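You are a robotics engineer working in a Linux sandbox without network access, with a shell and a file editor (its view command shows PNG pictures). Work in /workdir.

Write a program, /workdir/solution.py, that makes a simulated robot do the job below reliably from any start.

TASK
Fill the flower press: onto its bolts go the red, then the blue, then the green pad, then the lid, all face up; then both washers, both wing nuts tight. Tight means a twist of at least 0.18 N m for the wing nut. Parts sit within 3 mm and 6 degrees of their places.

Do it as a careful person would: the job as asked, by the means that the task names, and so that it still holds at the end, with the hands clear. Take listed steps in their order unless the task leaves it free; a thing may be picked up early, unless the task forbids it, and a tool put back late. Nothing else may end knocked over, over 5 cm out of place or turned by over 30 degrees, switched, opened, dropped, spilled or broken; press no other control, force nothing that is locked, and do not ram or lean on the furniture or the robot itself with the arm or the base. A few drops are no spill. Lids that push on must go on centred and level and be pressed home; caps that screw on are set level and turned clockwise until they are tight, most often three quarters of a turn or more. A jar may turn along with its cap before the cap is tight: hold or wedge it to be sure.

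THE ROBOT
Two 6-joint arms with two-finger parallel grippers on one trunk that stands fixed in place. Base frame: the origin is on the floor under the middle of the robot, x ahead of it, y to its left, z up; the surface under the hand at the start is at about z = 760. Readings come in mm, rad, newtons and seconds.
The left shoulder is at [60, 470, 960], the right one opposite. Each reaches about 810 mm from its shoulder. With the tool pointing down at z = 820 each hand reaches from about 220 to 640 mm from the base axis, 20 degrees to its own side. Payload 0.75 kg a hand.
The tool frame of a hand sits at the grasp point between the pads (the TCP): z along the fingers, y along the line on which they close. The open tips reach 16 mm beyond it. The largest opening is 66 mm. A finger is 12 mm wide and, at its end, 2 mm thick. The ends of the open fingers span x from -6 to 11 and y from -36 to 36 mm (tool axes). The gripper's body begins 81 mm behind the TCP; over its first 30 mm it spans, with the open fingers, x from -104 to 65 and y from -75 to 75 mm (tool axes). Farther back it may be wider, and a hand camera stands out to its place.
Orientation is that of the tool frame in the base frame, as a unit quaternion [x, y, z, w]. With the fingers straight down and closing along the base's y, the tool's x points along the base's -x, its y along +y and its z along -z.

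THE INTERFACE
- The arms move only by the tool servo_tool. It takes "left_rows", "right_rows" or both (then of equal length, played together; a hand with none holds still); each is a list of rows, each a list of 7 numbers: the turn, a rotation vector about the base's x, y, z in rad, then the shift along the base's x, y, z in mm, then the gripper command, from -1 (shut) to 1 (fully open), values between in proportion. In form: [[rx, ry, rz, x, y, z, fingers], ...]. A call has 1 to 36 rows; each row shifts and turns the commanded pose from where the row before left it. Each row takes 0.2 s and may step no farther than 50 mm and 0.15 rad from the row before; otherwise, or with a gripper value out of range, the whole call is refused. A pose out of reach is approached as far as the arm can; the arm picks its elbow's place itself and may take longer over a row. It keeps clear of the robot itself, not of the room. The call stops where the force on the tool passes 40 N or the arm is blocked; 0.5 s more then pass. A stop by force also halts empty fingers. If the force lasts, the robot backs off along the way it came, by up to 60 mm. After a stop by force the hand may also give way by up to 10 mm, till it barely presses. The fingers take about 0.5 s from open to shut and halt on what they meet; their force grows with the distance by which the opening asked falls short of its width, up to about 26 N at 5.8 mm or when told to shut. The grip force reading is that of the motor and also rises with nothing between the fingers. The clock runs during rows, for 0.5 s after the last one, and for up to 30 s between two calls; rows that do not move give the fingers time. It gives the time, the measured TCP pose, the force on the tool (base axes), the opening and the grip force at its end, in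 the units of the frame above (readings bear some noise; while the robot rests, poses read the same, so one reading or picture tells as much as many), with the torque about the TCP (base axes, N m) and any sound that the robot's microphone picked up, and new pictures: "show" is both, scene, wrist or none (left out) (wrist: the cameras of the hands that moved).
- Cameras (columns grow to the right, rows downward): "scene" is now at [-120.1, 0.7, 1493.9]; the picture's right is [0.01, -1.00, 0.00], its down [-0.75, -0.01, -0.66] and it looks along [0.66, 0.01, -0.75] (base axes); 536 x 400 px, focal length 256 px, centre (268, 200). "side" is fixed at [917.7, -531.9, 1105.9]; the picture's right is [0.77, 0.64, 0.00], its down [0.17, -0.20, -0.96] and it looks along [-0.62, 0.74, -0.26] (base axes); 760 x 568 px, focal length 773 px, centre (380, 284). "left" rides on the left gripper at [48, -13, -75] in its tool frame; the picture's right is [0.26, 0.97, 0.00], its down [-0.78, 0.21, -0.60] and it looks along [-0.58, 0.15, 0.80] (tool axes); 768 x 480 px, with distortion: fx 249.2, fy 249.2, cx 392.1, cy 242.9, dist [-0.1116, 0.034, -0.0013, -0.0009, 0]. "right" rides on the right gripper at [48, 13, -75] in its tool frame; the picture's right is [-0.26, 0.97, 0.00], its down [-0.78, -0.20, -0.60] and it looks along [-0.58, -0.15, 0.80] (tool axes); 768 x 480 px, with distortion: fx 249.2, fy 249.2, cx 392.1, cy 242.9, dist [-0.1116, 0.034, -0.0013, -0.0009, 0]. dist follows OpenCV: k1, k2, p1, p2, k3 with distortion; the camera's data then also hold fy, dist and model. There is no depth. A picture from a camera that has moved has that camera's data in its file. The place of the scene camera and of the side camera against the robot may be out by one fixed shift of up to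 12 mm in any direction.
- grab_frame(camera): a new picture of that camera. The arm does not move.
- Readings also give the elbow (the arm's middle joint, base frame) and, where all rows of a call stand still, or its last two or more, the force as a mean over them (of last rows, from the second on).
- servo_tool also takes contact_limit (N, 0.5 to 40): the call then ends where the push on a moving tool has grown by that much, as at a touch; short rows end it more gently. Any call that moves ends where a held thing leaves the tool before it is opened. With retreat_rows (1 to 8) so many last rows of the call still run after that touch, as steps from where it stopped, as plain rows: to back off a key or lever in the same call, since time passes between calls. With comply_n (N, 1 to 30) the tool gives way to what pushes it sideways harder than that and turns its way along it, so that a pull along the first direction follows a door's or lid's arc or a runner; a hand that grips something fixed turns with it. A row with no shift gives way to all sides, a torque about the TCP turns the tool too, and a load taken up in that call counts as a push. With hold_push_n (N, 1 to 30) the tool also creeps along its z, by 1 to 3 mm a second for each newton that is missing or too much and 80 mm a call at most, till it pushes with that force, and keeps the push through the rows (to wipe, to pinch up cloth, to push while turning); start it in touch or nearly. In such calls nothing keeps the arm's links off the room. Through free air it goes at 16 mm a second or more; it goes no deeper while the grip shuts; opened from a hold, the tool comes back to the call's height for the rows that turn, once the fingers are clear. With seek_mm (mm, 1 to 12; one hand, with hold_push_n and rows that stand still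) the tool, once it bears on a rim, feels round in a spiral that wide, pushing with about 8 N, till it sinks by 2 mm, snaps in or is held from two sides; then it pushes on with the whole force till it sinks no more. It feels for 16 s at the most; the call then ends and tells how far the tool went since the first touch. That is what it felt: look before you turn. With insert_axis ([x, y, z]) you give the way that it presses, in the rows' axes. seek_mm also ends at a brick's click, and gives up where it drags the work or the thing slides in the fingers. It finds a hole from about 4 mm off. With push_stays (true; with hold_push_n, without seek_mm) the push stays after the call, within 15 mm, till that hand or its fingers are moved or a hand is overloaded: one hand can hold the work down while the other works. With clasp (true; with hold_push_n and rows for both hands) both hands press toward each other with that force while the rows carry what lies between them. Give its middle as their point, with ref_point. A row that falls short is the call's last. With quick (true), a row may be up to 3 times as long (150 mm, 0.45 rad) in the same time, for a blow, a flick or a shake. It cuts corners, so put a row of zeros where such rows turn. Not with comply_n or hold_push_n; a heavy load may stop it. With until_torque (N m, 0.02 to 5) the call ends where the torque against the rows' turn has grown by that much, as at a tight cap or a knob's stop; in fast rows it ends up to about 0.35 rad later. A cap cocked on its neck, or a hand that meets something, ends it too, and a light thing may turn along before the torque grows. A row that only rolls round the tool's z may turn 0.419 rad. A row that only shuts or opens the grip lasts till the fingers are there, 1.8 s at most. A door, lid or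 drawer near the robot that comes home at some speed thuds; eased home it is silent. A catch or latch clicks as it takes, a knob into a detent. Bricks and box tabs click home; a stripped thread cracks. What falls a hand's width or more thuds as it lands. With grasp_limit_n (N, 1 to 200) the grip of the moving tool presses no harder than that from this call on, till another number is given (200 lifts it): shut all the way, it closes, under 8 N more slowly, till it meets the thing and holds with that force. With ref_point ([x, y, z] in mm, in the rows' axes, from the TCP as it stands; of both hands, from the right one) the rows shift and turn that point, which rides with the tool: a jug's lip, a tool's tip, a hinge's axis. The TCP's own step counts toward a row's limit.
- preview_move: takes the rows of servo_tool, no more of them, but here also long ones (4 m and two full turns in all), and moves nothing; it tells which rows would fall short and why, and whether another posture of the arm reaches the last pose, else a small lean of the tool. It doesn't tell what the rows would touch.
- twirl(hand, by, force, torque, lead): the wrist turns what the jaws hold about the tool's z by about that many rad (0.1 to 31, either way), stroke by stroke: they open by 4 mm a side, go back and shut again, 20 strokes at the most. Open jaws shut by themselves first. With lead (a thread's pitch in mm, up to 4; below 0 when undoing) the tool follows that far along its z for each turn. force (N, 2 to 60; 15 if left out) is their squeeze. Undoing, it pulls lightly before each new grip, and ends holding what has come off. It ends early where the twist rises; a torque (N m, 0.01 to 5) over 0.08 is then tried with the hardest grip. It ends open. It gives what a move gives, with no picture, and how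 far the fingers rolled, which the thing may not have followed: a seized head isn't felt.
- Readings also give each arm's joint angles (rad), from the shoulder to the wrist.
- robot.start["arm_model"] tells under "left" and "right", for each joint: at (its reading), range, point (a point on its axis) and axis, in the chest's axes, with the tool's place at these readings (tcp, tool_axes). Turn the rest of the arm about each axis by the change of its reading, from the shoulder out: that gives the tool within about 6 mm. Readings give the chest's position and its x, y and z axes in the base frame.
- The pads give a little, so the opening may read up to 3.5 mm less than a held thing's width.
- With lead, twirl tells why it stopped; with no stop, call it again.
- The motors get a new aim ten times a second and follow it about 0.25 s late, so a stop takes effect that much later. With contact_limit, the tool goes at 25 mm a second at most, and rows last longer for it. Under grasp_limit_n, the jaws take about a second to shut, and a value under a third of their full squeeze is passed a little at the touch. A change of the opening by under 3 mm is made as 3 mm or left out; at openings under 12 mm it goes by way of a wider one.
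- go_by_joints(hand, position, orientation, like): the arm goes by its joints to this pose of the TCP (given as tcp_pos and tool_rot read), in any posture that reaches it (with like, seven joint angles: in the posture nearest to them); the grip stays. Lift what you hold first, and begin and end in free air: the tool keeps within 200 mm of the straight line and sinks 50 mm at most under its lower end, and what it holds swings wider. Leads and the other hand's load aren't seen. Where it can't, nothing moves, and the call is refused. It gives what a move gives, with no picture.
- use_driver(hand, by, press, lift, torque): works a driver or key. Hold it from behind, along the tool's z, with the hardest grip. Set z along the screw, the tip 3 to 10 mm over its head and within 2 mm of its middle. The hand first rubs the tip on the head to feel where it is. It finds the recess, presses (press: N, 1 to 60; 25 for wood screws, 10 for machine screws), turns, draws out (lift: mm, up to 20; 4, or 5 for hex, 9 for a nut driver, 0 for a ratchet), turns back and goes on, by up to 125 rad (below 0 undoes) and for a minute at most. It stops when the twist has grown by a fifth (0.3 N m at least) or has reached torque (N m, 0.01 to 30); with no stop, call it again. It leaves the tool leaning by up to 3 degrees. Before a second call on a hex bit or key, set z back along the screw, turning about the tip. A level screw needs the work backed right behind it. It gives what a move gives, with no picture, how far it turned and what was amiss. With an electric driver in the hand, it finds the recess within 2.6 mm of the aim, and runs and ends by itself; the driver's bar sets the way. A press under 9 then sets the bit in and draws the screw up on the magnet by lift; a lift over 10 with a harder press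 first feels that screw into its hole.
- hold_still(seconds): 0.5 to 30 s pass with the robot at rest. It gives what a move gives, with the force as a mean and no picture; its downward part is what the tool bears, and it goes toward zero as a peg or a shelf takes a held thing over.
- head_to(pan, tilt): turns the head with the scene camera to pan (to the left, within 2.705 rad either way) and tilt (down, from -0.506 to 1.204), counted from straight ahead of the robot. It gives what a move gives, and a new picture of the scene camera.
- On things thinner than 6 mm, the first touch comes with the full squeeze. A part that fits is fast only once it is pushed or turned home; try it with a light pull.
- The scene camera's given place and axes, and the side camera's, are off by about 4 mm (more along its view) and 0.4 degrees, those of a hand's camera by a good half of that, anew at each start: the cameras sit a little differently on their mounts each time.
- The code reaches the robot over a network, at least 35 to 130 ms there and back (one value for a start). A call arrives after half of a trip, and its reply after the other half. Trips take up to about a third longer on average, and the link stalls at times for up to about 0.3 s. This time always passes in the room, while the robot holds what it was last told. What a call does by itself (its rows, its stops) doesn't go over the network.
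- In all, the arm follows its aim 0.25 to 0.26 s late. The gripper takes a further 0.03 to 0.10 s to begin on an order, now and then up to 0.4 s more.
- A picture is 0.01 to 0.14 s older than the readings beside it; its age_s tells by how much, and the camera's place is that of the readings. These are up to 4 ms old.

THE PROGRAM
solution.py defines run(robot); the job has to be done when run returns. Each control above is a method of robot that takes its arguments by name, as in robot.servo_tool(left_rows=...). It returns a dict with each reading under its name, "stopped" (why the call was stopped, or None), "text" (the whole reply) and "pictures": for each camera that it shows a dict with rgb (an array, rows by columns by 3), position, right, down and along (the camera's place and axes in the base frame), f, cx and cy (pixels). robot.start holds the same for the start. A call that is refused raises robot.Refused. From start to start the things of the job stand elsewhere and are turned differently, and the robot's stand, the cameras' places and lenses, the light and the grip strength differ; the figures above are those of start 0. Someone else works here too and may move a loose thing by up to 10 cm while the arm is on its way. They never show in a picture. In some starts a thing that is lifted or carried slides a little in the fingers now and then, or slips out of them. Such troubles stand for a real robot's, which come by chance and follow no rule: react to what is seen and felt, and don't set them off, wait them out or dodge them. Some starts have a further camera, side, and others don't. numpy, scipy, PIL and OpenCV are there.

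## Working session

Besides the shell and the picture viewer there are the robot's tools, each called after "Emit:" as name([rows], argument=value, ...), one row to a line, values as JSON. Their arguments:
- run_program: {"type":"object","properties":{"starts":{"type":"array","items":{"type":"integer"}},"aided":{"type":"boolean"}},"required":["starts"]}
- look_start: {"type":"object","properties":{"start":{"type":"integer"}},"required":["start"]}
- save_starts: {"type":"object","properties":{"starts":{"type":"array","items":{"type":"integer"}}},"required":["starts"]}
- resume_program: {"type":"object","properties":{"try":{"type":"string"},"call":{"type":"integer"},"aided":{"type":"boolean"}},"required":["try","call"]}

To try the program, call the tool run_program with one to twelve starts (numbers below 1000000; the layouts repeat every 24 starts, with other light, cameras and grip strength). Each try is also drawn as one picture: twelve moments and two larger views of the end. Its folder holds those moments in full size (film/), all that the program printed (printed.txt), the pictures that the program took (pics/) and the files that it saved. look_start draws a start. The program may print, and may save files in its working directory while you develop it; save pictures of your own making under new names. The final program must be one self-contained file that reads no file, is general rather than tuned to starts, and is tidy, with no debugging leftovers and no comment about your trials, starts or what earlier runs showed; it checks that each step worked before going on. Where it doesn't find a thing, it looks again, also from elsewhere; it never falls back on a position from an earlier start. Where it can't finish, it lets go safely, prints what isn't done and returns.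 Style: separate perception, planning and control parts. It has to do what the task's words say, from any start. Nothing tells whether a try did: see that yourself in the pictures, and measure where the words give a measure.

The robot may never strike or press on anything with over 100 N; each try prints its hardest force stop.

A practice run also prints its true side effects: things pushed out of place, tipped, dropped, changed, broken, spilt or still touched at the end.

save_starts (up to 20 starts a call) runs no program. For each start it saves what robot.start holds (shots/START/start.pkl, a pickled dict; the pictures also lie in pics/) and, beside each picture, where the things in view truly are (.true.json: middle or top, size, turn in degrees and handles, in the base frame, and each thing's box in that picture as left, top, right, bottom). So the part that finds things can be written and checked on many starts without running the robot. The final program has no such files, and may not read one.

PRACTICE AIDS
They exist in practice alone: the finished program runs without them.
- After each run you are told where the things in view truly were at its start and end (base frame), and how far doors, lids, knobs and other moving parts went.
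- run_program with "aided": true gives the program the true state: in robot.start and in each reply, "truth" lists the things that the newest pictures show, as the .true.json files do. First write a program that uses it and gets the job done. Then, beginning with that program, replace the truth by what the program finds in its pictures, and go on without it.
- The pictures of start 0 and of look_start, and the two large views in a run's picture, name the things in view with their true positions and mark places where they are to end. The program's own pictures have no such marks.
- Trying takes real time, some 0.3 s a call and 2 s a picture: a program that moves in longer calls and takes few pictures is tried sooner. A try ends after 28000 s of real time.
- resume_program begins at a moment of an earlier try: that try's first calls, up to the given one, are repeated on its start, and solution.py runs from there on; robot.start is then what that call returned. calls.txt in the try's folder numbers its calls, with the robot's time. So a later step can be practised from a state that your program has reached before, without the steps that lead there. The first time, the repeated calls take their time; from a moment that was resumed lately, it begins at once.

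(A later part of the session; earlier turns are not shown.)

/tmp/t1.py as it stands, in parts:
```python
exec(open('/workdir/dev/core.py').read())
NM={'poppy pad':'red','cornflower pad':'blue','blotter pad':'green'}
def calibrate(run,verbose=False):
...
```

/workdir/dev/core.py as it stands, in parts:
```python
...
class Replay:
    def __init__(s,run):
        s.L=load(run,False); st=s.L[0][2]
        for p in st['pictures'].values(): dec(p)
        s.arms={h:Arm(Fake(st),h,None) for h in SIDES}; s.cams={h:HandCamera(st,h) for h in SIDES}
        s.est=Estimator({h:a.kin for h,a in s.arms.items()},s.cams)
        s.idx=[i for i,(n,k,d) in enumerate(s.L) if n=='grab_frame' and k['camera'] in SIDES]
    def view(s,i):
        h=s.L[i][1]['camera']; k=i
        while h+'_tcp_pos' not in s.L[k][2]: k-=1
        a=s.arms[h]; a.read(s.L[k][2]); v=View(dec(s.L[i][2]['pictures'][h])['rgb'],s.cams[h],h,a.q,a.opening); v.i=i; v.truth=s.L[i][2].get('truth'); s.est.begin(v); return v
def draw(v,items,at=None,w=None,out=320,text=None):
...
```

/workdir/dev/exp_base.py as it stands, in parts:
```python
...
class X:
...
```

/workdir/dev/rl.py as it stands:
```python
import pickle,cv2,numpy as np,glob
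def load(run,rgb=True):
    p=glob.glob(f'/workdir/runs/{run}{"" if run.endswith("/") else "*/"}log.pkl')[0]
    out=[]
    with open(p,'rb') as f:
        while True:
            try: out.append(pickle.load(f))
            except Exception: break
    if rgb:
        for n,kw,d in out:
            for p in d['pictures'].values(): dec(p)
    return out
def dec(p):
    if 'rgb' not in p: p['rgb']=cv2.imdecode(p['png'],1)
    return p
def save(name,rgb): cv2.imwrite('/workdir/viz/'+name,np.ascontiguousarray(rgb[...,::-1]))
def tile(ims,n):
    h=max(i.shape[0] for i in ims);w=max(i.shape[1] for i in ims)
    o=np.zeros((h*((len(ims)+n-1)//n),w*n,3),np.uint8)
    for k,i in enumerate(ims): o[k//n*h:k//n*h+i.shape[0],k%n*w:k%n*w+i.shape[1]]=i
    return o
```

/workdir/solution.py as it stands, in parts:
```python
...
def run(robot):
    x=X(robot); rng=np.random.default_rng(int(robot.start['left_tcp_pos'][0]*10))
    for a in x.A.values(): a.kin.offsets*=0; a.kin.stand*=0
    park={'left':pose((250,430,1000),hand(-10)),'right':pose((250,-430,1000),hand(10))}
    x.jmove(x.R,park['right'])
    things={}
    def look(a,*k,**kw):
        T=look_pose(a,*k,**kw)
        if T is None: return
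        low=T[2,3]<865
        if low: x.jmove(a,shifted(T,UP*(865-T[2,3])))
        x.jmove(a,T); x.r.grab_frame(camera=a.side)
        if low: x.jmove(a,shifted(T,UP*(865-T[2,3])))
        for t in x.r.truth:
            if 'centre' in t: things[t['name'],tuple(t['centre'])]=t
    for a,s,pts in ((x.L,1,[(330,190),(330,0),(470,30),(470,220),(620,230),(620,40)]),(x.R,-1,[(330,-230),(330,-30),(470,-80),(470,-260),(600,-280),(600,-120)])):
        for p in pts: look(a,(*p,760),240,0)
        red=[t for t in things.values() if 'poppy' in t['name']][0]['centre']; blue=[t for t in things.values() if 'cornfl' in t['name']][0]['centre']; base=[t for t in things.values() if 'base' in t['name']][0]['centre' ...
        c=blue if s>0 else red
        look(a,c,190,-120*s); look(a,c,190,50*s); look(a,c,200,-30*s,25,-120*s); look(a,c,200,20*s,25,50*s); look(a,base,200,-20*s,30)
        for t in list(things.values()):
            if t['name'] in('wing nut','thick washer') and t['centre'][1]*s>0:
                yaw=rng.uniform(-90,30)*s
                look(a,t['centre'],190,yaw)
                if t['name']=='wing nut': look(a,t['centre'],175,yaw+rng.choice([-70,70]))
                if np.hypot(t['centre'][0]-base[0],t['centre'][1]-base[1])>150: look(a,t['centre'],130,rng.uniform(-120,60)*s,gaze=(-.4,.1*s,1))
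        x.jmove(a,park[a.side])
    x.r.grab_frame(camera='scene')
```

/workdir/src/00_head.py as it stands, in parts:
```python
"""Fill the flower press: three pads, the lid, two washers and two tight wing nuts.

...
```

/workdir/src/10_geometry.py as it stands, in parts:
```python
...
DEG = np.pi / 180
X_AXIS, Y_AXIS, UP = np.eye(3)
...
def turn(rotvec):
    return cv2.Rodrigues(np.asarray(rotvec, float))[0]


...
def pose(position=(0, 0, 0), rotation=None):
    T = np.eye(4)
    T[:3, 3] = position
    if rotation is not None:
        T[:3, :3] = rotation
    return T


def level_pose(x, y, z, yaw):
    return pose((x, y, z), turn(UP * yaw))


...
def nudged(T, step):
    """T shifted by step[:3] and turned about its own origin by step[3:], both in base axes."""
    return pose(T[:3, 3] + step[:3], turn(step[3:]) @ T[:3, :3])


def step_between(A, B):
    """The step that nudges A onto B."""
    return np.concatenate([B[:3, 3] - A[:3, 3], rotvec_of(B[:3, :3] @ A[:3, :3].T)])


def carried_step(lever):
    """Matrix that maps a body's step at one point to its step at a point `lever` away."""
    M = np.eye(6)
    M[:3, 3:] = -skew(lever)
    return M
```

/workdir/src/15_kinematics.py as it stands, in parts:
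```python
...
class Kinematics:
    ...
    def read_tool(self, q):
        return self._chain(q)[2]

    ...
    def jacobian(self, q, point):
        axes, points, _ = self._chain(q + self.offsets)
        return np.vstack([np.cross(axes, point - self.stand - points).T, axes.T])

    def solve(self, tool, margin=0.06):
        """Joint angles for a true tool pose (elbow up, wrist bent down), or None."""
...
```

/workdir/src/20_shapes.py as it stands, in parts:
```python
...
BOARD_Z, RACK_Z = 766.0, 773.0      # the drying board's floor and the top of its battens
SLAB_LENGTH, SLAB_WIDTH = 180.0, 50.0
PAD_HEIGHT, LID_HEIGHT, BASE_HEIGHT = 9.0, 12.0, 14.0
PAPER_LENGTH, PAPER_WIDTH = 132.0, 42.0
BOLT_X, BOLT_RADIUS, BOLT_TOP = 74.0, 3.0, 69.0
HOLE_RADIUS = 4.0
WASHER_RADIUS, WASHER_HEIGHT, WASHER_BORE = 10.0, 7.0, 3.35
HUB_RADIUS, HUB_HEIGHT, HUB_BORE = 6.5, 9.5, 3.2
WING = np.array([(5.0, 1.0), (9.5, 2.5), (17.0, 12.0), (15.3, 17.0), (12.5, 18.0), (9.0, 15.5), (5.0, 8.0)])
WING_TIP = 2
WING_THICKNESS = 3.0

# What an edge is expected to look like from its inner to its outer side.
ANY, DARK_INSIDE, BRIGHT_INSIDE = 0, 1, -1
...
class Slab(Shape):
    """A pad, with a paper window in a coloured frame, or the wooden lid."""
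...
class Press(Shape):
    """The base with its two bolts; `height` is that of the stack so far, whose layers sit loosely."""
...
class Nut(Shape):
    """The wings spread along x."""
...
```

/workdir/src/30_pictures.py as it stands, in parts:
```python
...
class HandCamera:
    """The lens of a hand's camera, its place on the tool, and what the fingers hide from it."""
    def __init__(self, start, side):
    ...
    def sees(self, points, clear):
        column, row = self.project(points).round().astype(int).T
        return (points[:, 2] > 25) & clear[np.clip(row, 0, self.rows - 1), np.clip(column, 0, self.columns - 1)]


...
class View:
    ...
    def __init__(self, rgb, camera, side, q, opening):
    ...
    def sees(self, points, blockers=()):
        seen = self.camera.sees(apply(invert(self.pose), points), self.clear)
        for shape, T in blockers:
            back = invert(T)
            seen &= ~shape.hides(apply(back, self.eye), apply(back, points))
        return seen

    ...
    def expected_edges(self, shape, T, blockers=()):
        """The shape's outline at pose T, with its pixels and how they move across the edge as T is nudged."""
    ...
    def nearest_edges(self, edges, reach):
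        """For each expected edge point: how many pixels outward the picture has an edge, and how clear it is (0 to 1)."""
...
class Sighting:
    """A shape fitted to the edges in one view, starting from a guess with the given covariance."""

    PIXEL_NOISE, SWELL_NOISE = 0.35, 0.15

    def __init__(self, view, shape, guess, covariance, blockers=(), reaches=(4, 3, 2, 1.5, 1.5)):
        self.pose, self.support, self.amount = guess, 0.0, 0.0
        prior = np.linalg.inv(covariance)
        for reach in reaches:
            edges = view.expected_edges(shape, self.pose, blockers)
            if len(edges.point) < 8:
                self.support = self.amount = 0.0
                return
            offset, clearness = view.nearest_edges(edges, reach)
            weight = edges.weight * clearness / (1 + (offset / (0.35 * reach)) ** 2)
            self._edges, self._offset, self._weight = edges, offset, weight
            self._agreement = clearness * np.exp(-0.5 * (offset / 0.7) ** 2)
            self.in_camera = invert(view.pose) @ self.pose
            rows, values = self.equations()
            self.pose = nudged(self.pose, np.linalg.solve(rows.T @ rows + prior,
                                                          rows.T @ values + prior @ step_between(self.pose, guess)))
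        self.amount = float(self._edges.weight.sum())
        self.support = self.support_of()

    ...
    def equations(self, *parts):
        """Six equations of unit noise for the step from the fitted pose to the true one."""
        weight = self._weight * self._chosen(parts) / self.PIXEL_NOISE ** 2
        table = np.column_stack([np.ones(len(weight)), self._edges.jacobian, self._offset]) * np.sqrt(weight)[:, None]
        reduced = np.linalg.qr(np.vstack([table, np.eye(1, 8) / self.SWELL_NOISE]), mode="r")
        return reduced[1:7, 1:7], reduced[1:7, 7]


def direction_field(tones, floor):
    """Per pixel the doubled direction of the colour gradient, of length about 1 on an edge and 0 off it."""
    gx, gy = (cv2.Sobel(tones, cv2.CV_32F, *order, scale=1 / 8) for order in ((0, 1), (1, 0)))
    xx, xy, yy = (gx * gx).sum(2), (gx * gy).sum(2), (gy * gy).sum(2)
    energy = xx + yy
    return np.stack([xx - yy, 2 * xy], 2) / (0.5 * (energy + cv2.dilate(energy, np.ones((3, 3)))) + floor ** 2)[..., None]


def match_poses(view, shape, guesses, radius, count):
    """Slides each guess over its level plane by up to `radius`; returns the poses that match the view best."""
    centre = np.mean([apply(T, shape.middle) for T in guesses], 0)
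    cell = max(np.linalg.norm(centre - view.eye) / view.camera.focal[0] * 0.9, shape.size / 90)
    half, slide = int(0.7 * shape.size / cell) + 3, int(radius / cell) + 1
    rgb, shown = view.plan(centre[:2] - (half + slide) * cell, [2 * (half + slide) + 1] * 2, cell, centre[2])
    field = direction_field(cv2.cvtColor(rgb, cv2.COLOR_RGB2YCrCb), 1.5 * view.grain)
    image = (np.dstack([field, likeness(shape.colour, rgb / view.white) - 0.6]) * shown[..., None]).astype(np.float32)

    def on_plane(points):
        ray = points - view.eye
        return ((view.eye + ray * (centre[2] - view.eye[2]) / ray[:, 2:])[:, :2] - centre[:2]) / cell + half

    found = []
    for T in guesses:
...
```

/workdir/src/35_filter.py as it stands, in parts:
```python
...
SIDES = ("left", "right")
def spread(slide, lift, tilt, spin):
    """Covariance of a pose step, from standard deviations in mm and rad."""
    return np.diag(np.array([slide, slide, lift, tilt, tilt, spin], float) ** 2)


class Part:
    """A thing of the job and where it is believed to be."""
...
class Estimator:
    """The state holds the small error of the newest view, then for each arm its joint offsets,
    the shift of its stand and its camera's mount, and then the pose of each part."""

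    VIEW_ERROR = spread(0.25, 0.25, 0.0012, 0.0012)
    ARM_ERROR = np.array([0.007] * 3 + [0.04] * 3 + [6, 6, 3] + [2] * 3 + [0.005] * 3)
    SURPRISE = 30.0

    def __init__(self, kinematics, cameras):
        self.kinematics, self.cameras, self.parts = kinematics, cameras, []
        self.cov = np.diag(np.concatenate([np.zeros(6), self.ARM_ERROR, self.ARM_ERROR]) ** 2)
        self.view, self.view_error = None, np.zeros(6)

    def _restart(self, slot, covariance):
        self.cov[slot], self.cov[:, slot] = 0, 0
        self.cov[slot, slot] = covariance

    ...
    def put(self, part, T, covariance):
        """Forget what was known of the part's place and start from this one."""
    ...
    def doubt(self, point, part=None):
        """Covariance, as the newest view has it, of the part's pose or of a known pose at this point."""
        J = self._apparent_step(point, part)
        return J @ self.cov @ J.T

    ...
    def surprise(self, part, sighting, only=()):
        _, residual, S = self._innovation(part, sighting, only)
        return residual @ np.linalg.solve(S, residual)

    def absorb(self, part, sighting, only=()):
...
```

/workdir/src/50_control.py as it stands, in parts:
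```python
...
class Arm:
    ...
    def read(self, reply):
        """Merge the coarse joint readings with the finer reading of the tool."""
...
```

View /workdir/viz/a.png

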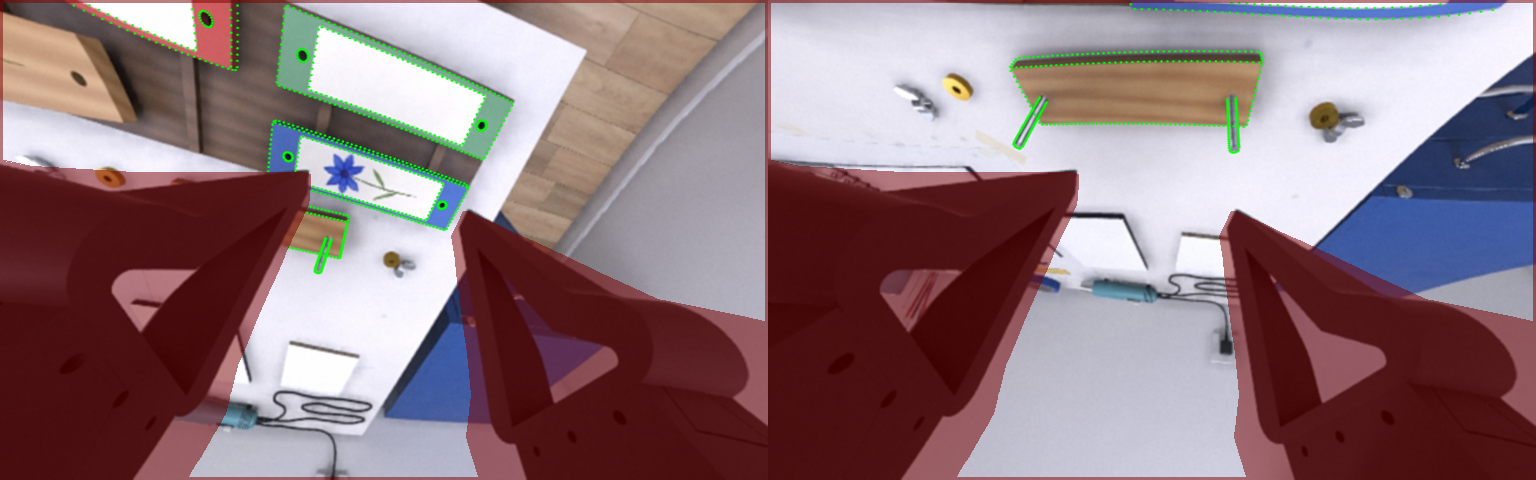

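```bash
cd /workdir; cat > /tmp/t2.py <<'E'
__name__='x'
exec(open('/tmp/t1.py').read())
cal={}
for s in (1,2,3,5,8,12,13,15,16,18,20,22):
    R=calibrate(f'011_start{s}/')
    cal[f'011_start{s}/']=({h:(R.arms[h].kin.offsets,R.arms[h].kin.stand,R.cams[h].mount) for h in SIDES},R.est.cov[:36,:36],{n:p.pose for n,p in R.parts.items()})
R=calibrate('005_start0/'); cal['005_start0/']=({h:(R.arms[h].kin.offsets,R.arms[h].kin.stand,R.cams[h].mount) for h in SIDES},R.est.cov[:36,:36],{n:p.pose for n,p in R.parts.items()})
pickle.dump(cal,open('/workdir/dev/cal.pkl','wb'))
E
python3 /tmp/t2.py | cut -c1-150 | tail -12
cat >> dev/core.py <<'E'
def calibrated(run):
    R=Replay(run); c,cov,R.poses=pickle.load(open('/workdir/dev/cal.pkl','rb'))[run]
    for h in SIDES: R.arms[h].kin.offsets,R.arms[h].kin.stand,R.cams[h].mount=c[h]
    R.est.cov=cov.copy(); return R
RUNS=['005_start0/']+[f'011_start{s}/' for s in (1,2,3,5,8,12,13,15,16,18,20,22)]
E
cat > /tmp/t3.py <<'E'
exec(open('/workdir/dev/core.py').read())
import re
src=open('/workdir/src/20_shapes.py').read(); body=src[src.index('# What an edge'):]
NM={'poppy pad':'red','cornflower pad':'blue','blotter pad':'green'}
groups={'base':['SLAB_LENGTH','SLAB_WIDTH','BASE_HEIGHT','BOLT_X','BOLT_RADIUS','BOLT_TOP'],'pad':['SLAB_LENGTH','SLAB_WIDTH','PAD_HEIGHT','PAPER_LENGTH','PAPER_WIDTH','BOLT_X','HOLE_RADIUS'],
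 'washer':['WASHER_RADIUS','WASHER_HEIGHT','WASHER_BORE'],'nut':['HUB_RADIUS','HUB_HEIGHT','HUB_BORE','WING_THICKNESS']+[(i,j) for i in range(len(WING)) for j in (0,1)]}
def mk(kind,delta):
    g=dict(globals()); g['WING']=WING.copy()
    for p,d in zip(groups[kind],delta):
        if isinstance(p,tuple): g['WING'][p]+=d
        else: g[p]+=d
    exec(body,g); return {'base':g['Press'],'pad':lambda:g['Slab']('red'),'washer':g['Washer'],'nut':g['Nut']}[kind]()
obs={k:[] for k in groups}; ims=[]
for run in RUNS[:9]:
    R=calibrated(run)
    for i in R.idx:
        v=R.view(i); used=False
        for t in v.truth:
            n=t['name']
            if 'centre' not in t: continue
            d=np.linalg.norm(t['centre']-v.eye)
            if not v.sees(np.array([t['centre']]))[0]: continue
            if n in R.poses and d<240 and (n not in NM or i%3==0): obs['pad' if n in NM else 'base'].append((v,R.poses[n],R.est.doubt(np.array(t['centre']))+spread(.5,.1,.001,.005)))
            if n=='thick washer' and d<200: obs['washer'].append((v,pose((*t['centre'][:2],760)),R.est.doubt(np.array(t['centre']))+spread(1,.05,.001,.005)))
            if n=='wing nut' and d<150:
                G=level_pose(*t['centre'][:2],760+(6.5 if t['tilt'] else 9),t['yaw']*DEG)@pose(rotation=turn(X_AXIS*t['tilt']*DEG))@pose((0,0,-9))
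                D=R.est.doubt(np.array(t['centre']))+spread(1,.2,.01,.02); D[3:,3:]+=np.outer(G[:3,2],G[:3,2])*.15**2
                s=max((Sighting(v,Nut(),G@level_pose(0,0,0,r),D) for r in (-.26,0,.26)),key=lambda s:s.support)
                if len(ims)<30: ims.append(draw(v,[(Nut(),s.pose,(0,255,0))],np.array(t['centre']),46,256,'%s %d s%.2f r%.0f'%(run[9:],i,s.support,np.arcsin(s.pose[2,0])/DEG)))
                if s.support>.4: obs['nut'].append((v,s.pose,D))
        v.rgb=None
    R.L=None
save('a.png',tile(ims,6))
for kind,P in groups.items():
    delta=np.zeros(len(P))
    for it in range(4 if kind=='nut' else 2):
        sh=mk(kind,delta); shs=[mk(kind,delta+1e-3*e) for e in np.eye(len(P))]
        H=np.eye(len(P))/1.0; b=-delta/1.0; sup=[]; dz=[]
        for v,T,D in obs[kind]:
            s=Sighting(v,sh,T,D,(),(3,2,1.5,1.5))
            if s.support<.4: continue
            e=v.expected_edges(sh,s.pose); es=[v.expected_edges(x,s.pose) for x in shs]
            if any(len(x.point)!=len(e.point) for x in es): continue
            Js=np.stack([((x.pixel-e.pixel)*e.across).sum(1)/1e-3 for x in es],1)
            if abs(Js).max()>20: continue
            off,c=v.nearest_edges(e,2); w=e.weight*c/(1+(off/.7)**2)/.35**2
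            J=np.hstack([e.jacobian,Js]); A=J.T@(w[:,None]*J); g=J.T@(w*off); Di=np.linalg.inv(D); A[:6,:6]+=Di; g[:6]+=Di@step_between(s.pose,T)
            K=np.linalg.solve(A[:6,:6],A[:6,6:]).T; H+=A[6:,6:]-K@A[:6,6:]; b+=g[6:]-K@g[:6]; sup.append(s.support); dz.append(s.pose[2,3])
        delta=delta+np.linalg.solve(H,b)
    print(kind,len(sup),np.percentile(sup,[5,50]),np.mean(dz),{p:round(float(globals()[p]+d),2) for p,d in zip(P,delta) if isinstance(p,str)})
    if kind=='nut': print((WING+delta[4:].reshape(-1,2)).round(2).tolist())
E
time python3 /tmp/t3.py
```

```text
011_start15/ left [ -5.83  14.22  -2.13  10.62 -22.47 -48.34] [-6.46 -5.81  3.21] [-2.03  4.88  0.94 -0.13  6.29 -2.78]
011_start15/ right [-28.63 -16.08   3.33  24.48 -17.9   -7.74] [-25.49   4.    -5.27] [  5.19   7.61   7.72   6.54 -41.46   6.9 ]
011_start16/ left [  7.37  -2.87   5.66 -29.56 -26.11  -8.56] [-4.03 -2.05  0.4 ] [ 0.18  0.5  -4.78  1.52 -4.35 -0.06]
011_start16/ right [ -7.74   2.86   2.51  20.53 -12.72  19.42] [-1.54 -1.11  1.33] [-2.83 -0.86  2.16  2.84 -0.96  0.4 ]
011_start18/ left [ -4.02 -16.18  11.23  44.99 -12.96  47.76] [ 1.72  1.53 -3.43] [-0.41  1.14 -2.05 -2.21  3.23 -0.34]
011_start18/ right [  5.49   2.55  -7.22 -22.48  -5.63  -3.07] [-3.9   0.92 -0.76] [-3.37  0.88  5.8   1.79 -0.97 -0.28]
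011_start20/ left [ -3.78   0.07  -7.55  15.93 -20.09 -30.02] [-6.95  1.03 -2.  ] [ 0.38 -0.54 -0.91  1.86 -0.23 -0.48]
011_start20/ right [-20.1    2.74   6.25  46.14 -11.54 -30.69] [-1.77 -2.95  3.15] [-2.31  1.13  2.08 -0.79 -5.31 -0.16]
011_start22/ left [ 20.51   6.21   1.93 -72.19 -42.88  -7.23] [-7.69 -3.38  0.84] [ 2.54  0.95 -1.12 -1.8  -2.75 -1.95]
011_start22/ right [ 10.04  -1.82   4.39 -22.08   9.8   -3.95] [ 1.48 -2.75  0.55] [ 7.77  2.57  2.01 -3.   -8.18 -0.66]
005_start0/ left [0. 0. 0. 0. 0. 0.] [0. 0. 0.] [0. 0. 0. 0. 0. 0.]
005_start0/ right [0. 0. 0. 0. 0. 0.] [0. 0. 0.] [0. 0. 0. 0. 0. 0.]
base 39 [0.65 0.73] 759.3342346288778 {'SLAB_LENGTH': 179.26, 'SLAB_WIDTH': 49.15, 'BASE_HEIGHT': 14.79, 'BOLT_X': 73.88, 'BOLT_RADIUS': 2.94, 'BOLT_TOP': 69.17}
pad 1 [0.73 0.73] 773.1450701332097 {'SLAB_LENGTH': 180.0, 'SLAB_WIDTH': 49.64, 'PAD_HEIGHT': 9.15, 'PAPER_LENGTH': 131.97, 'PAPER_WIDTH': 42.01, 'BOLT_X': 74.0, 'HOLE_RADIUS': 4.0}
washer 29 [0.72 0.87] 759.9999792579653 {'WASHER_RADIUS': 9.98, 'WASHER_HEIGHT': 7.04, 'WASHER_BORE': 3.31}
nut 10 [0.46 0.51] 765.084503378381 {'HUB_RADIUS': 6.43, 'HUB_HEIGHT': 9.18, 'HUB_BORE': 3.34, 'WING_THICKNESS': 2.44}
[[4.97, 1.11], [10.52, 2.87], [17.03, 12.2], [15.26, 16.78], [13.14, 18.09], [8.58, 15.54], [4.94, 8.03]]
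real	0m13.869s
user	0m13.490s
sys	0m0.523s
```

View /workdir/viz/a.png

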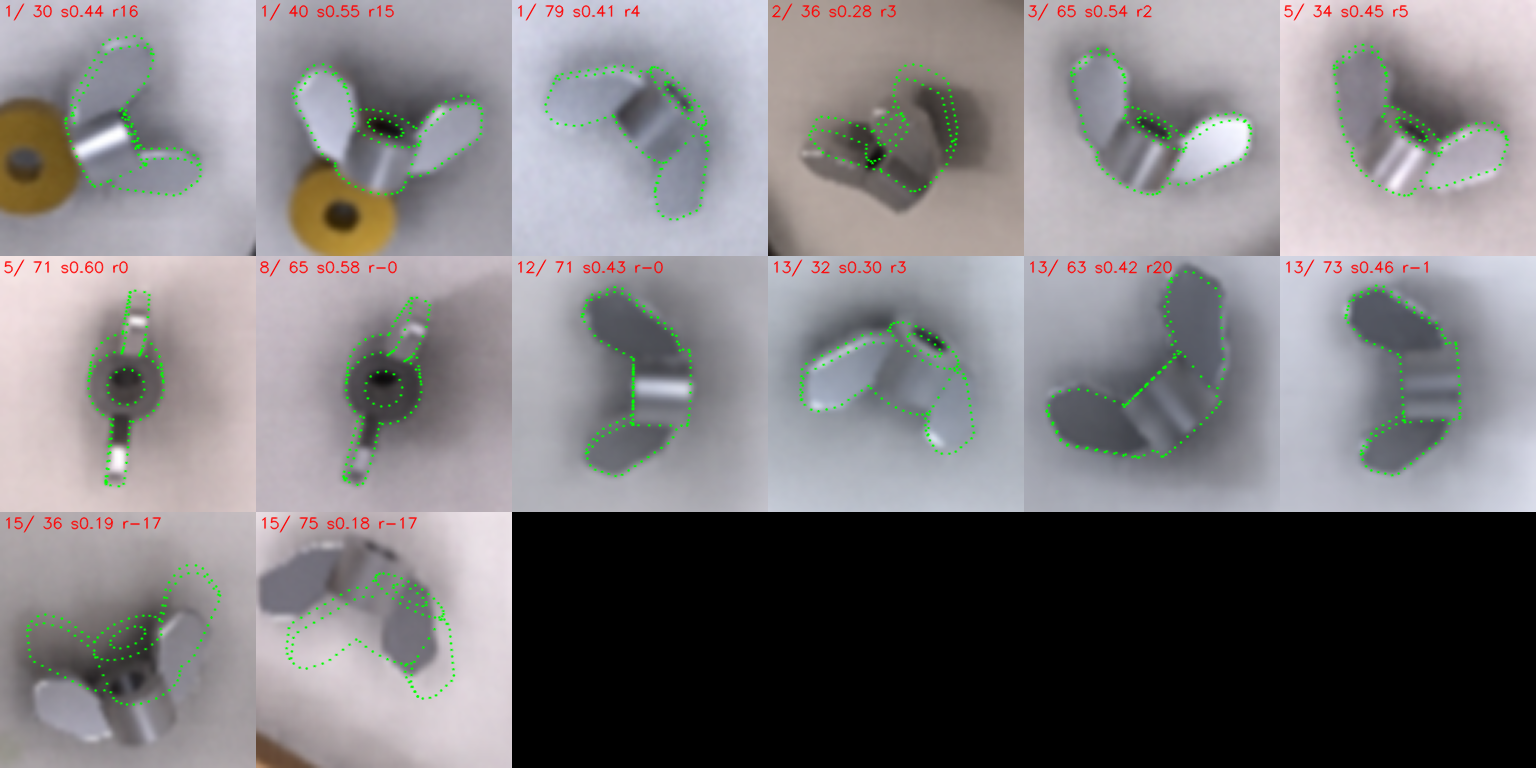

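```bash
cd /workdir; python3 - <<'E'
s=open('dev/core.py').read()
s=s.replace("if n=='grab_frame' and k['camera'] in SIDES]","if i and set(d['pictures'])&set(SIDES)]").replace("h=s.L[i][1]['camera']; k=i","h=[h for h in SIDES if h in s.L[i][2]['pictures']][0]; k=i")
open('dev/core.py','w').write(s)
E
cat > /tmp/t2b.py <<'E'
__name__='x'
exec(open('/tmp/t1.py').read())
for s in sys.argv[1:]: R=calibrate(f'011_start{s}/',True)
E
python3 /tmp/t2b.py 15 2 | grep -v -E '^[0-9]+ [lr] $'
```

```text
5 l blo 0.74 n222 x10 | cor 0.83 n160 x34
7 l pop 0.80 n223 x44 | blo 0.66 n219 x40 | flo 0.50 n161 x69 | cor 0.82 n79 x56
9 l cor BAD 0.37 n228 | flo 0.63 n129 x13
11 l flo 0.67 n142 x66 | cor 0.64 n127 x73
17 l blo BAD 0.49 n172 | pop 0.67 n180 x33 | cor 0.73 n157 x26 | flo BAD 0.27 n115
19 l cor BAD 0.32 n191 | blo BAD 0.15 n143
21 l cor 0.93 n223 x12 | flo 0.62 n114 x94 | blo 0.87 n76 x83
23 l cor BAD 0.30 n225 | blo BAD 0.27 n118
25 l flo 0.71 n196 x33
27 l cor 0.55 n79 x20 | flo BAD 0.35 n77
32 l cor BAD 0.35 n166 | flo BAD 0.43 n112
36 l flo BAD 0.42 n172
40 r pop 0.55 n175 x127
42 r pop BAD 0.40 n220 | blo BAD 0.29 n196 | cor BAD 0.30 n182
44 r flo BAD 0.38 n177
52 r flo BAD 0.28 n208 | blo 0.57 n130 x362 | pop BAD 0.19 n161
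54 r pop 0.70 n179 x1553 | flo BAD 0.26 n117
56 r pop BAD 0.16 n225 | flo 0.55 n143 x251
58 r pop BAD 0.22 n224 | cor BAD 0.13 n87
60 r flo BAD 0.22 n196
62 r pop BAD 0.14 n202
68 r flo BAD 0.34 n79
71 r pop BAD 0.14 n95
011_start15/ left [ -5.83  14.22  -2.13  10.62 -22.47 -48.34] [-6.46 -5.81  3.21] [-2.03  4.88  0.94 -0.13  6.29 -2.78]
011_start15/ right [-28.63 -16.08   3.33  24.48 -17.9   -7.74] [-25.49   4.    -5.27] [  5.19   7.61   7.72   6.54 -41.46   6.9 ]
[1.73 2.15 2.49 0.98 2.26 5.06 0.81 0.76 1.17 0.28 0.37 0.56 1.14 1.22 4.89]
5 l blo 0.55 n222 x4 | cor 0.83 n146 x33
7 l pop 0.82 n223 x36 | blo 0.82 n219 x23 | cor 0.88 n147 x60 | flo 0.68 n124 x4
9 l cor 0.90 n227 x18 | flo 0.68 n167 x14
11 l flo 0.80 n179 x41 | cor 0.93 n133 x18
17 l blo 0.85 n206 x39 | cor 0.93 n188 x33 | pop 0.85 n173 x3 | flo 0.72 n107 x29
19 l cor 0.91 n174 x7 | blo 0.82 n131 x18 | flo 0.59 n91 x21
21 l cor BAD 0.19 n218 | blo BAD 0.26 n113 | flo 0.58 n99 x33
23 l cor BAD 0.40 n216 | flo BAD 0.30 n112 | blo BAD 0.36 n94
25 l flo BAD 0.45 n194
27 l flo 0.72 n95 x35 | cor 0.93 n83 x9
40 r pop 0.88 n142 x7
42 r pop 0.83 n221 x17 | cor 0.88 n165 x14 | blo 0.89 n135 x5
44 r flo 0.83 n178 x22
52 r blo 0.77 n171 x2 | pop 0.84 n159 x2 | flo 0.70 n138 x18
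54 r pop 0.90 n180 x7 | flo 0.74 n91 x25
56 r pop 0.92 n224 x8 | flo 0.67 n114 x5
58 r pop 0.92 n221 x5 | cor 0.89 n78 x8 | flo 0.75 n75 x22
60 r flo 0.63 n194 x5 | cor 0.87 n85 x38
68 r flo 0.66 n94 x27
71 r cor 0.77 n151 x1 | flo 0.78 n141 x7
011_start2/ left [  2.54  -6.28 -15.42 -17.    51.23 -61.96] [ 4.47 -2.62  0.24] [ 2.42 -2.62  4.43 -4.55 -0.24  2.33]
011_start2/ right [-10.44   0.08   4.21  29.8  -24.28  73.89] [-3.38 -1.01  1.73] [ 0.99  0.32  1.39 -0.78 -2.79  1.38]
[1.91 1.96 2.81 0.86 2.73 4.94 0.82 0.74 1.33 0.21 0.31 0.82 0.83 0.89 4.77]
```

```bash
cd /workdir; python3 - <<'E'
s=open('src/30_pictures.py').read()
s=s.replace('''        return reduced[1:7, 1:7], reduced[1:7, 7]

''','''        return reduced[1:7, 1:7], reduced[1:7, 7]

    def neighbours(self, covariance):
        """Poses whose outlines lie a few pixels off this one, in the directions that the covariance allows."""
        root = np.linalg.cholesky(covariance)
        _, effects, directions = np.linalg.svd(self._edges.jacobian @ root / np.sqrt(len(self._offset)), False)
        return [nudged(self.pose, root @ direction * sign * min(2.5 / effect, 2))
                for effect, direction in zip(effects, directions) if effect > 0.5 for sign in (-1, 1)]


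def best_sighting(view, shape, guesses, covariance, blockers=()):
    """Fits from each guess, then hops from the best fit to its neighbours for as long as that helps."""
    best, guess = max(((Sighting(view, shape, T, T, covariance, blockers), T) for T in guesses),
                      key=lambda pair: pair[0].support)
    for _ in range(3):
        if not 0.15 < best.support < 0.85:
            break
        hop = max([best] + [Sighting(view, shape, T, guess, covariance, blockers) for T in best.neighbours(covariance)],
                  key=lambda sighting: sighting.support)
        gain, best = hop.support - best.support, hop
        if gain < 0.02:
            break
    return best

''')
s=s.replace('''    """A shape fitted to the edges in one view, starting from a guess with the given covariance."""''','''    """A shape fitted to the edges in one view; beforehand its pose is `guess`, with the given covariance."""''')
s=s.replace('''    def __init__(self, view, shape, guess, covariance, blockers=(), reaches=(4, 3, 2, 1.5, 1.5)):
        self.pose, self.support, self.amount = guess, 0.0, 0.0''','''    def __init__(self, view, shape, start, guess, covariance, blockers=()):
        self.pose, self.support, self.amount = start, 0.0, 0.0''').replace("for reach in reaches:","for reach in (4, 3, 2, 1.5, 1.5):")
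open('src/30_pictures.py','w').write(s)
s=open('src/35_filter.py').read()
s=s.replace('''        self.cov = np.diag(np.concatenate([np.zeros(6), self.ARM_ERROR, self.ARM_ERROR]) ** 2)
        self.view, self.view_error = None, np.zeros(6)
''','''        self.cov = np.zeros((36, 36))
        self.view, self.view_error = None, np.zeros(6)
        self.doubt_arms()

    def doubt_arms(self):
        self._restart(slice(6, 36), np.diag(np.tile(self.ARM_ERROR, 2) ** 2))
''').replace("np.array([0.007] * 3 + [0.04] * 3 + [6, 6, 3] + [2] * 3 + [0.005] * 3)","np.array([0.009] * 3 + [0.04] * 3 + [6, 6, 3] + [2.5] * 3 + [0.005] * 3)")
open('src/35_filter.py','w').write(s)
E
cat > /tmp/t1.py <<'E'
exec(open('/workdir/dev/core.py').read())
NM={'poppy pad':'red','cornflower pad':'blue','blotter pad':'green'}
def calibrate(run,verbose=False):
    R=Replay(run); parts={}; out=[]
    for ps in range(2):
      R.est.doubt_arms(); X=[];bad=0
      for p in R.est.parts: R.est.put(p,p.T0,spread(.4,.2,.001,.006))
      for i in R.idx:
        v=R.view(i); msg=[]
        for t in v.truth:
            n=t['name']
            if n not in NM: continue
            if n not in parts: parts[n]=Part(n,Slab(NM[n]) if n in NM else Press()); parts[n].T0=level_pose(*t['centre'][:2],773 if n in NM else 760,t['yaw']*DEG)
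        for p in sorted(parts.values(),key=lambda p:-v.expected_edges(p.shape,p.T0).weight.sum()):
            G=p.T0 if p.pose is None else p.pose
            if v.expected_edges(p.shape,G).weight.sum()<100 or np.linalg.norm(G[:3,3]-v.eye)>330: continue
            D=R.est.doubt(G[:3,3],p if p.pose is not None else None)+spread(1.5,1,.01,.015)
            gs=[G]
            if D[0,0]+D[1,1]>7 or p.pose is None: gs+=match_poses(v,p.shape,[G@level_pose(0,0,0,a*DEG) for a in np.arange(-7.5,8,2.5)],40,1)
            s=best_sighting(v,p.shape,gs,D)
            if s.support>.72:
                if p.pose is None: R.est.put(p,p.T0,spread(.4,.2,.001,.006))
                X.append(R.est.surprise(p,s)); msg.append('%s %.2f n%d x%.0f'%(p.name[:3],s.support,s.amount,X[-1])); R.est.absorb(p,s)
            else: msg.append('%s BAD %.2f n%d'%(p.name[:3],s.support,s.amount)); bad+=1
        if verbose: print(i,v.side[0],' | '.join(msg))
      print(run,ps,len(X),'bad',bad,np.percentile(X,[50,90,100]),end='  ')
    print()
    np.set_printoptions(precision=1)
    for h in SIDES: print('   ',h[0],R.arms[h].kin.offsets*1e3,R.arms[h].kin.stand,step_between(HandCamera(R.L[0][2],h).mount,R.cams[h].mount)*[1,1,1,1e3,1e3,1e3])
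    R.parts=parts
    for t in R.L[0][2]['truth']:
        if 'base' in t['name']: parts[t['name']]=Part('base',Press()); parts[t['name']].pose=level_pose(*t['centre'][:2],760,t['yaw']*DEG)
    return R
E
time python3 /tmp/t2.py | sed 's/  */ /g'
```

```text
011_start1/ 0 22 bad 0 [ 5.28 17.14 44.3 ] 011_start1/ 1 22 bad 0 [ 3.9 16.68 45.56] 
 l [-8.3 -3.6 -0.3 25. 45.8 10.2] [ 7.4 1. -1.4] [ 1.4 0.5 0.7 0.2 -7.3 -0.8]
 r [ 16.2 -2.5 -0.1 -41.8 5.5 39.5] [ 2.2 0.5 -0.4] [-1.9 3.4 1.9 7.1 0.7 -0. ]
011_start2/ 0 25 bad 0 [ 7.4 21.2 24.1] 011_start2/ 1 25 bad 0 [ 5.4 21.6 24.4] 
 l [ 7.8 2.8 -5.6 -18.9 32.2 -57.7] [ 5.4 -0.3 -0.9] [ 2.1 -2.7 -4.4 -3.9 1.5 2.4]
 r [-10.2 -1.1 5.8 31. -25.8 75.4] [-3.1 -1.4 1.5] [ 0.9 0.5 1.8 0.2 -2.3 1.1]
011_start3/ 0 21 bad 0 [ 7.7 20. 41.9] 011_start3/ 1 20 bad 0 [ 5.7 18. 44.1] 
 l [ -8.4 -5.5 6.1 36.6 39.9 -19. ] [ 9.9 2. -0.5] [-1.7 1.3 1.8 -7. 0.4 0.5]
 r [-24.4 14.3 -5.4 74.1 15.1 -7. ] [ 3.9 -5.8 7.4] [-1.4 -0.2 5.5 -0.5 -6.8 -0.1]
011_start5/ 0 23 bad 0 [ 10.5 40.5 137.9] 011_start5/ 1 23 bad 0 [ 8.6 34.6 107.4] 
 l [ 3.3 0.1 -0.5 -20.2 4.5 7.8] [-0.4 -2.6 -2.3] [-1.2 -0.1 -0.6 -1.7 4.2 -0.6]
 r [-1.9 1.9 -1.9 0.1 13.6 54. ] [ 2.1 -0.6 1.7] [-0.3 0.6 1.1 5.9 1.8 0.8]
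011_start8/ 0 22 bad 0 [ 8.2 16.6 21.8] 011_start8/ 1 22 bad 0 [ 7.8 16.6 25.4] 
 l [ -4.5 -2.1 -2. 7.5 -37.9 35.7] [-9. -0.7 -1.4] [-0.5 1.5 2.6 -0.5 1.3 -0.7]
 r [ 6.6 -3.4 -0.2 -9.2 13.2 26.3] [ 3.4 -0.7 -1. ] [-3. 0.4 3.8 2.9 6.4 0.5]
011_start12/ 0 20 bad 0 [ 4.9 9.3 22.6] 011_start12/ 1 20 bad 0 [ 3. 7.1 20.2] 
 l [ 9. 1.3 0.2 -20.8 -44.4 -48.5] [-7.7 -0.6 0.1] [-3. -1. 3.1 -0.4 -3.2 1.1]
 r [ 5. -7.4 0.7 -0.4 -8.3 -36.4] [-1.5 -0.9 -1.4] [-2.8 -1.1 2.8 7.8 2.1 -0.4]
011_start13/ 0 23 bad 0 [ 7.3 22.3 25.6] 011_start13/ 1 24 bad 0 [ 9.2 25.1 43.6] 
 l [ -5.2 -0.2 3.3 8.2 -26.3 -4.2] [-4.4 -1.2 -0.2] [ 1.8 -2.7 1. 5.5 -2.8 -1.2]
 r [ -0.2 3.4 -4.2 10.2 15.7 -10.2] [ 3.8 -1.8 1.1] [-1.7 0.6 2.1 -1.8 7.6 -0.3]
011_start15/ 0 25 bad 1 [21.3 50.3 75.6] 011_start15/ 1 27 bad 0 [ 4.2 13.3 23. ] 
 l [ -5.3 2.4 -1.3 15.2 -22.1 -42. ] [-4.3 0.6 0.7] [ 0.1 -0.3 6.2 -5.6 2.1 -1.6]
 r [-34.4 -2.2 2.8 115.6 20.3 -44.2] [ 6.3 -5.7 2.1] [ 1.5 1.6 2.1 -5.6 2.2 -2. ]
011_start16/ 0 20 bad 1 [ 6.5 10.9 15.5] 011_start16/ 1 20 bad 1 [ 5.6 10.1 14.6] 
 l [ 8. -6. 8.7 -28.1 -26.5 -10.3] [-2.9 -2.3 -1.1] [ 0.3 -0. -5.4 -0.8 -5.1 0.3]
 r [ -7. 5.4 0.3 22.2 -13.5 19.9] [-1. -1.9 2.2] [-3.3 -1.2 2.8 1.9 1.3 0.9]
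011_start18/ 0 22 bad 0 [ 11.9 22.2 358.6] 011_start18/ 1 22 bad 0 [ 12.2 24.2 347.7] 
 l [-16.7 -15.4 -0.4 44.2 -7.5 36. ] [-4.8 0.4 -5. ] [-0.5 1.7 -2.1 0.8 3.8 -0.3]
 r [ 10.2 4.1 -9.7 -23.1 -5.2 -0. ] [-2.2 -0.5 -0.6] [-3.6 1.2 6.2 4.5 -0.5 -0.5]
011_start20/ 0 21 bad 0 [ 6.2 37.9 55.2] 011_start20/ 1 21 bad 0 [ 5.8 20.5 51.4] 
 l [ -1.3 -0.3 -8.3 14.7 -18.8 -27.5] [-6.4 1.4 -2.6] [ 0.9 -1.2 -1.3 -1.5 -2.6 0.2]
 r [-18.2 5.1 5.1 46.6 -13.6 -29.9] [-1.2 -4.4 5.4] [-2.1 -0. 3.9 -5.1 -5.5 -0.5]
011_start22/ 0 19 bad 1 [ 5.3 13.4 15.8] 011_start22/ 1 20 bad 0 [ 3. 15. 18.] 
 l [ 22. 12.9 -1.7 -70.6 -43.2 -7. ] [-7.1 -2.3 2.8] [ 2.8 0.8 -0.4 -2.4 -3.1 -1.2]
 r [ -3.9 2.4 -7.8 4.3 32.5 -20.7] [ 3.3 0.4 -0.7] [ 4.7 2.4 3.9 1. -3.2 -0.3]
005_start0/ 0 37 bad 1 [ 5.1 15.8 72.5] 005_start0/ 1 37 bad 1 [ 4.5 16.4 73.3] 
 l [ 2.3 -2.4 1.1 0.1 31.3 -24.7] [ 6.3 0.9 -1.1] [ 0.4 -0.5 3.2 6.1 1.4 0.2]
 r [-8. 1.3 -4.3 28. 17.7 20.4] [ 2. -2.3 1.1] [ 0.6 -1.8 -1.4 -0.7 0.8 0.3]
real	0m50.434s
user	0m49.671s
sys	0m0.940s
```

```bash
cd /workdir; cat > /tmp/t4.py <<'E'
exec(open('/workdir/dev/core.py').read())
NM={'poppy pad':'red','cornflower pad':'blue','blotter pad':'green'}
np.set_printoptions(precision=1)
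for run in sys.argv[1:]:
    R=calibrated(run)
    for i in R.idx:
        v=R.view(i); p=R.L[i][2]['pictures'][v.side]
        C=pose(p['position'],Rotation.from_matrix(np.array([p['right'],p['down'],p['along']]).T).as_matrix())
        mv=step_between(R.arms[v.side].kin.read_tool(v.q)@HandCamera(R.L[0][2],v.side).mount,C)
        A=[np.eye(6)/[3,3,3,.01,.01,.01]];b=[np.zeros(6)];sup=[]
        for n,T in R.poses.items():
            if n not in NM: continue
            sh=Slab(NM[n])
            if v.expected_edges(sh,T).weight.sum()<100 or np.linalg.norm(T[:3,3]-v.eye)>330: continue
            s=best_sighting(v,sh,[T],spread(2,2,.01,.01)); r,z=s.equations(); sup.append(round(s.support,2))
            A.append(-r@carried_step(T[:3,3]-v.eye)); b.append(z+r@step_between(T,v.pose@s.in_camera))
        if sup:
            e=np.linalg.lstsq(np.vstack(A),np.concatenate(b),rcond=None)[0]
            print(i,v.side[0],'moved %.1f %.1f'%(np.linalg.norm(mv[:3]),1e3*np.linalg.norm(mv[3:])),e*[1,1,1,1e3,1e3,1e3],'dq',1e3*np.linalg.solve(R.arms[v.side].kin.jacobian(v.q,v.eye),e),sup)
E
python3 /tmp/t4.py 011_start18/ 011_start5/ | sed 's/  */ /g'
```

```text
5 l moved 0.3 0.9 [ 1. 1.2 -0. -5.6 3.6 -1.4] dq [ -6. -0.1 1.3 7.5 -1.9 -10.4] [0.8, 0.88]
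7 l moved 0.4 1.6 [ 0.9 0.4 0.4 -2.3 4.7 1.8] dq [-3. 0.3 -0.9 5.2 1.3 -1.5] [0.86, 0.74, 0.81]
9 l moved 0.4 1.1 [-15.9 1.1 5. -6.2 -75.9 1.8] dq [ 29.5 -100.1 156.8 -53.1 -117.3 29. ] [0.79]
17 l moved 1.3 2.9 [ 0.6 -0.3 -0.4 1.3 3.9 -0. ] dq [-1.1 4. -5. 2.2 4.7 -1.8] [0.76, 0.93, 0.82]
19 l moved 0.7 1.0 [ 0.9 -0.4 -0.2 1.9 4.7 -0.6] dq [-1.3 4.8 -6.6 2. 6.6 -2.5] [0.92, 0.79]
21 l moved 0.8 2.1 [ 1.9 -0.2 -0.3 2.3 11. -1. ] dq [ -2.1 10.1 -13. -0.7 14. 3.9] [0.93]
23 l moved 0.7 0.9 [ 1.1 -0.1 0.3 1.7 6.9 -0.5] dq [-3.3 3.8 -7.1 5.2 5.6 -8.3] [0.87, 0.91]
42 r moved 0.5 2.1 [-1.2 0.3 0.2 -0.8 -5.9 -0.8] dq [ 3.7 -3.2 4.1 -5.6 -3.4 5.6] [0.85, 0.87]
52 r moved 1.4 3.2 [-0.6 -0. -2. 2.9 -3.8 -0.3] dq [ 1.7 -0.6 8. -2.4 -11.6 3.1] [0.86, 0.84]
54 r moved 0.8 3.0 [-0.2 0.9 -0.3 -5.8 -1.1 0. ] dq [ 2.5 3.7 -6.1 -4.3 6.8 4.1] [0.9]
56 r moved 1.2 1.9 [ 0.7 0. 0.4 -0. 4. 0.4] dq [-1.8 2.3 -4.3 1.6 5.9 -0.6] [0.89]
58 r moved 0.9 2.3 [ 0.5 -0.5 0.9 2.8 4.5 1.7] dq [-2.4 -3.3 2.5 4. -2.6 -4.8] [0.9]
71 r moved 1.5 4.1 [-0.5 -3. 1.9 6.1 -7.6 -6.9] dq [ -2.7 -16.4 24.3 -1.7 -17.4 5.1] [0.75]
5 l moved 0.1 0.8 [ 0.8 -0.9 0.8 3.6 3. -0.9] dq [ 0.5 4.5 -8.9 -0.5 9. -0.4] [0.79, 0.83]
7 l moved 0.3 2.1 [-1.1 0.1 0.1 -1.6 -3.3 -0.6] dq [ 2.1 -4.9 8. -1.9 -6.1 1.9] [0.86, 0.8, 0.82]
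9 l moved 0.3 0.9 [-0.3 -0.3 -0.3 1.2 -1.1 1.3] dq [ 1.1 0. 0.7 -2. -0.7 2.6] [0.88]
11 l moved 0.4 0.6 [ -2.2 0.8 2.4 -3.1 -11.2 -0.1] dq [ 1.6 -15.5 16.1 -3. -11.9 2.4] [0.91]
17 l moved 1.8 4.2 [-0.3 0.4 -0.2 -2.9 -1.8 0.6] dq [-0.5 -2.7 4.7 0.9 -5.3 -0.1] [0.75, 0.92, 0.83]
19 l moved 0.8 3.0 [-1.1 -1.2 -0.8 8.4 -5.4 0.4] dq [ 6.4 0.4 0.6 -10.8 -0. 11.1] [0.92, 0.79]
21 l moved 0.3 0.9 [-0.3 -0.8 0.1 4.7 1.7 0.8] dq [ 2.5 0.8 -1.7 -4. 1.9 6.2] [0.88]
23 l moved 0.2 1.7 [-0.7 -0.8 -0.6 3.4 -5.5 0.4] dq [ 3.9 1.5 0. -6.1 1.1 6.9] [0.86, 0.9]
38 r moved 0.2 1.1 [-0.3 0.6 1. -5.4 0.3 -0.4] dq [ 3.1 0.1 -4.2 -4.4 7.7 5.5] [0.92]
40 r moved 0.2 2.4 [ 0.5 -0.3 -0.5 1. 2. -0.8] dq [-1.6 0.4 1.4 2.3 -1.5 -1.2] [0.89, 0.92]
50 r moved 1.4 2.2 [-0.6 -0.1 -1.4 3.1 -2.9 0.1] dq [ 1. -2.6 9.1 -0.9 -10.7 1.2] [0.87, 0.83]
52 r moved 1.2 2.0 [-0.2 1.8 0.9 -6.1 -1.6 0.2] dq [ 3.6 4.9 -12.8 -4.9 12.1 5. ] [0.9]
54 r moved 0.4 2.3 [ 0.3 0.5 1. -2.2 1.3 0.4] dq [ 0.5 1.4 -5.9 -2.4 5.9 4. ] [0.92]
56 r moved 0.2 0.9 [-0.9 -0.2 0.2 1.8 -4.3 0.6] dq [ 2.2 -4.9 8.4 -2.8 -5.5 4.4] [0.91]
```

```bash
cd /workdir; cat > /tmp/t5.py <<'E'
exec(open('/workdir/dev/core.py').read())
R=calibrated('011_start18/'); v=R.view(9); T=R.poses['cornflower pad']; sh=Slab('blue')
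s=best_sighting(v,sh,[T],spread(2,2,.01,.01)); s0=Sighting(v,sh,T,T,spread(2,2,.01,.01)); print(s0.support,v.grain)
save('a.png',cv2.resize(draw(v,[(sh,T,(255,0,0)),(sh,s.pose,(0,255,0))])[:200,268:],None,fx=3,fy=3,interpolation=cv2.INTER_CUBIC))
E
python3 /tmp/t5.py
```

```text
0.7419070486422396 1.0
```

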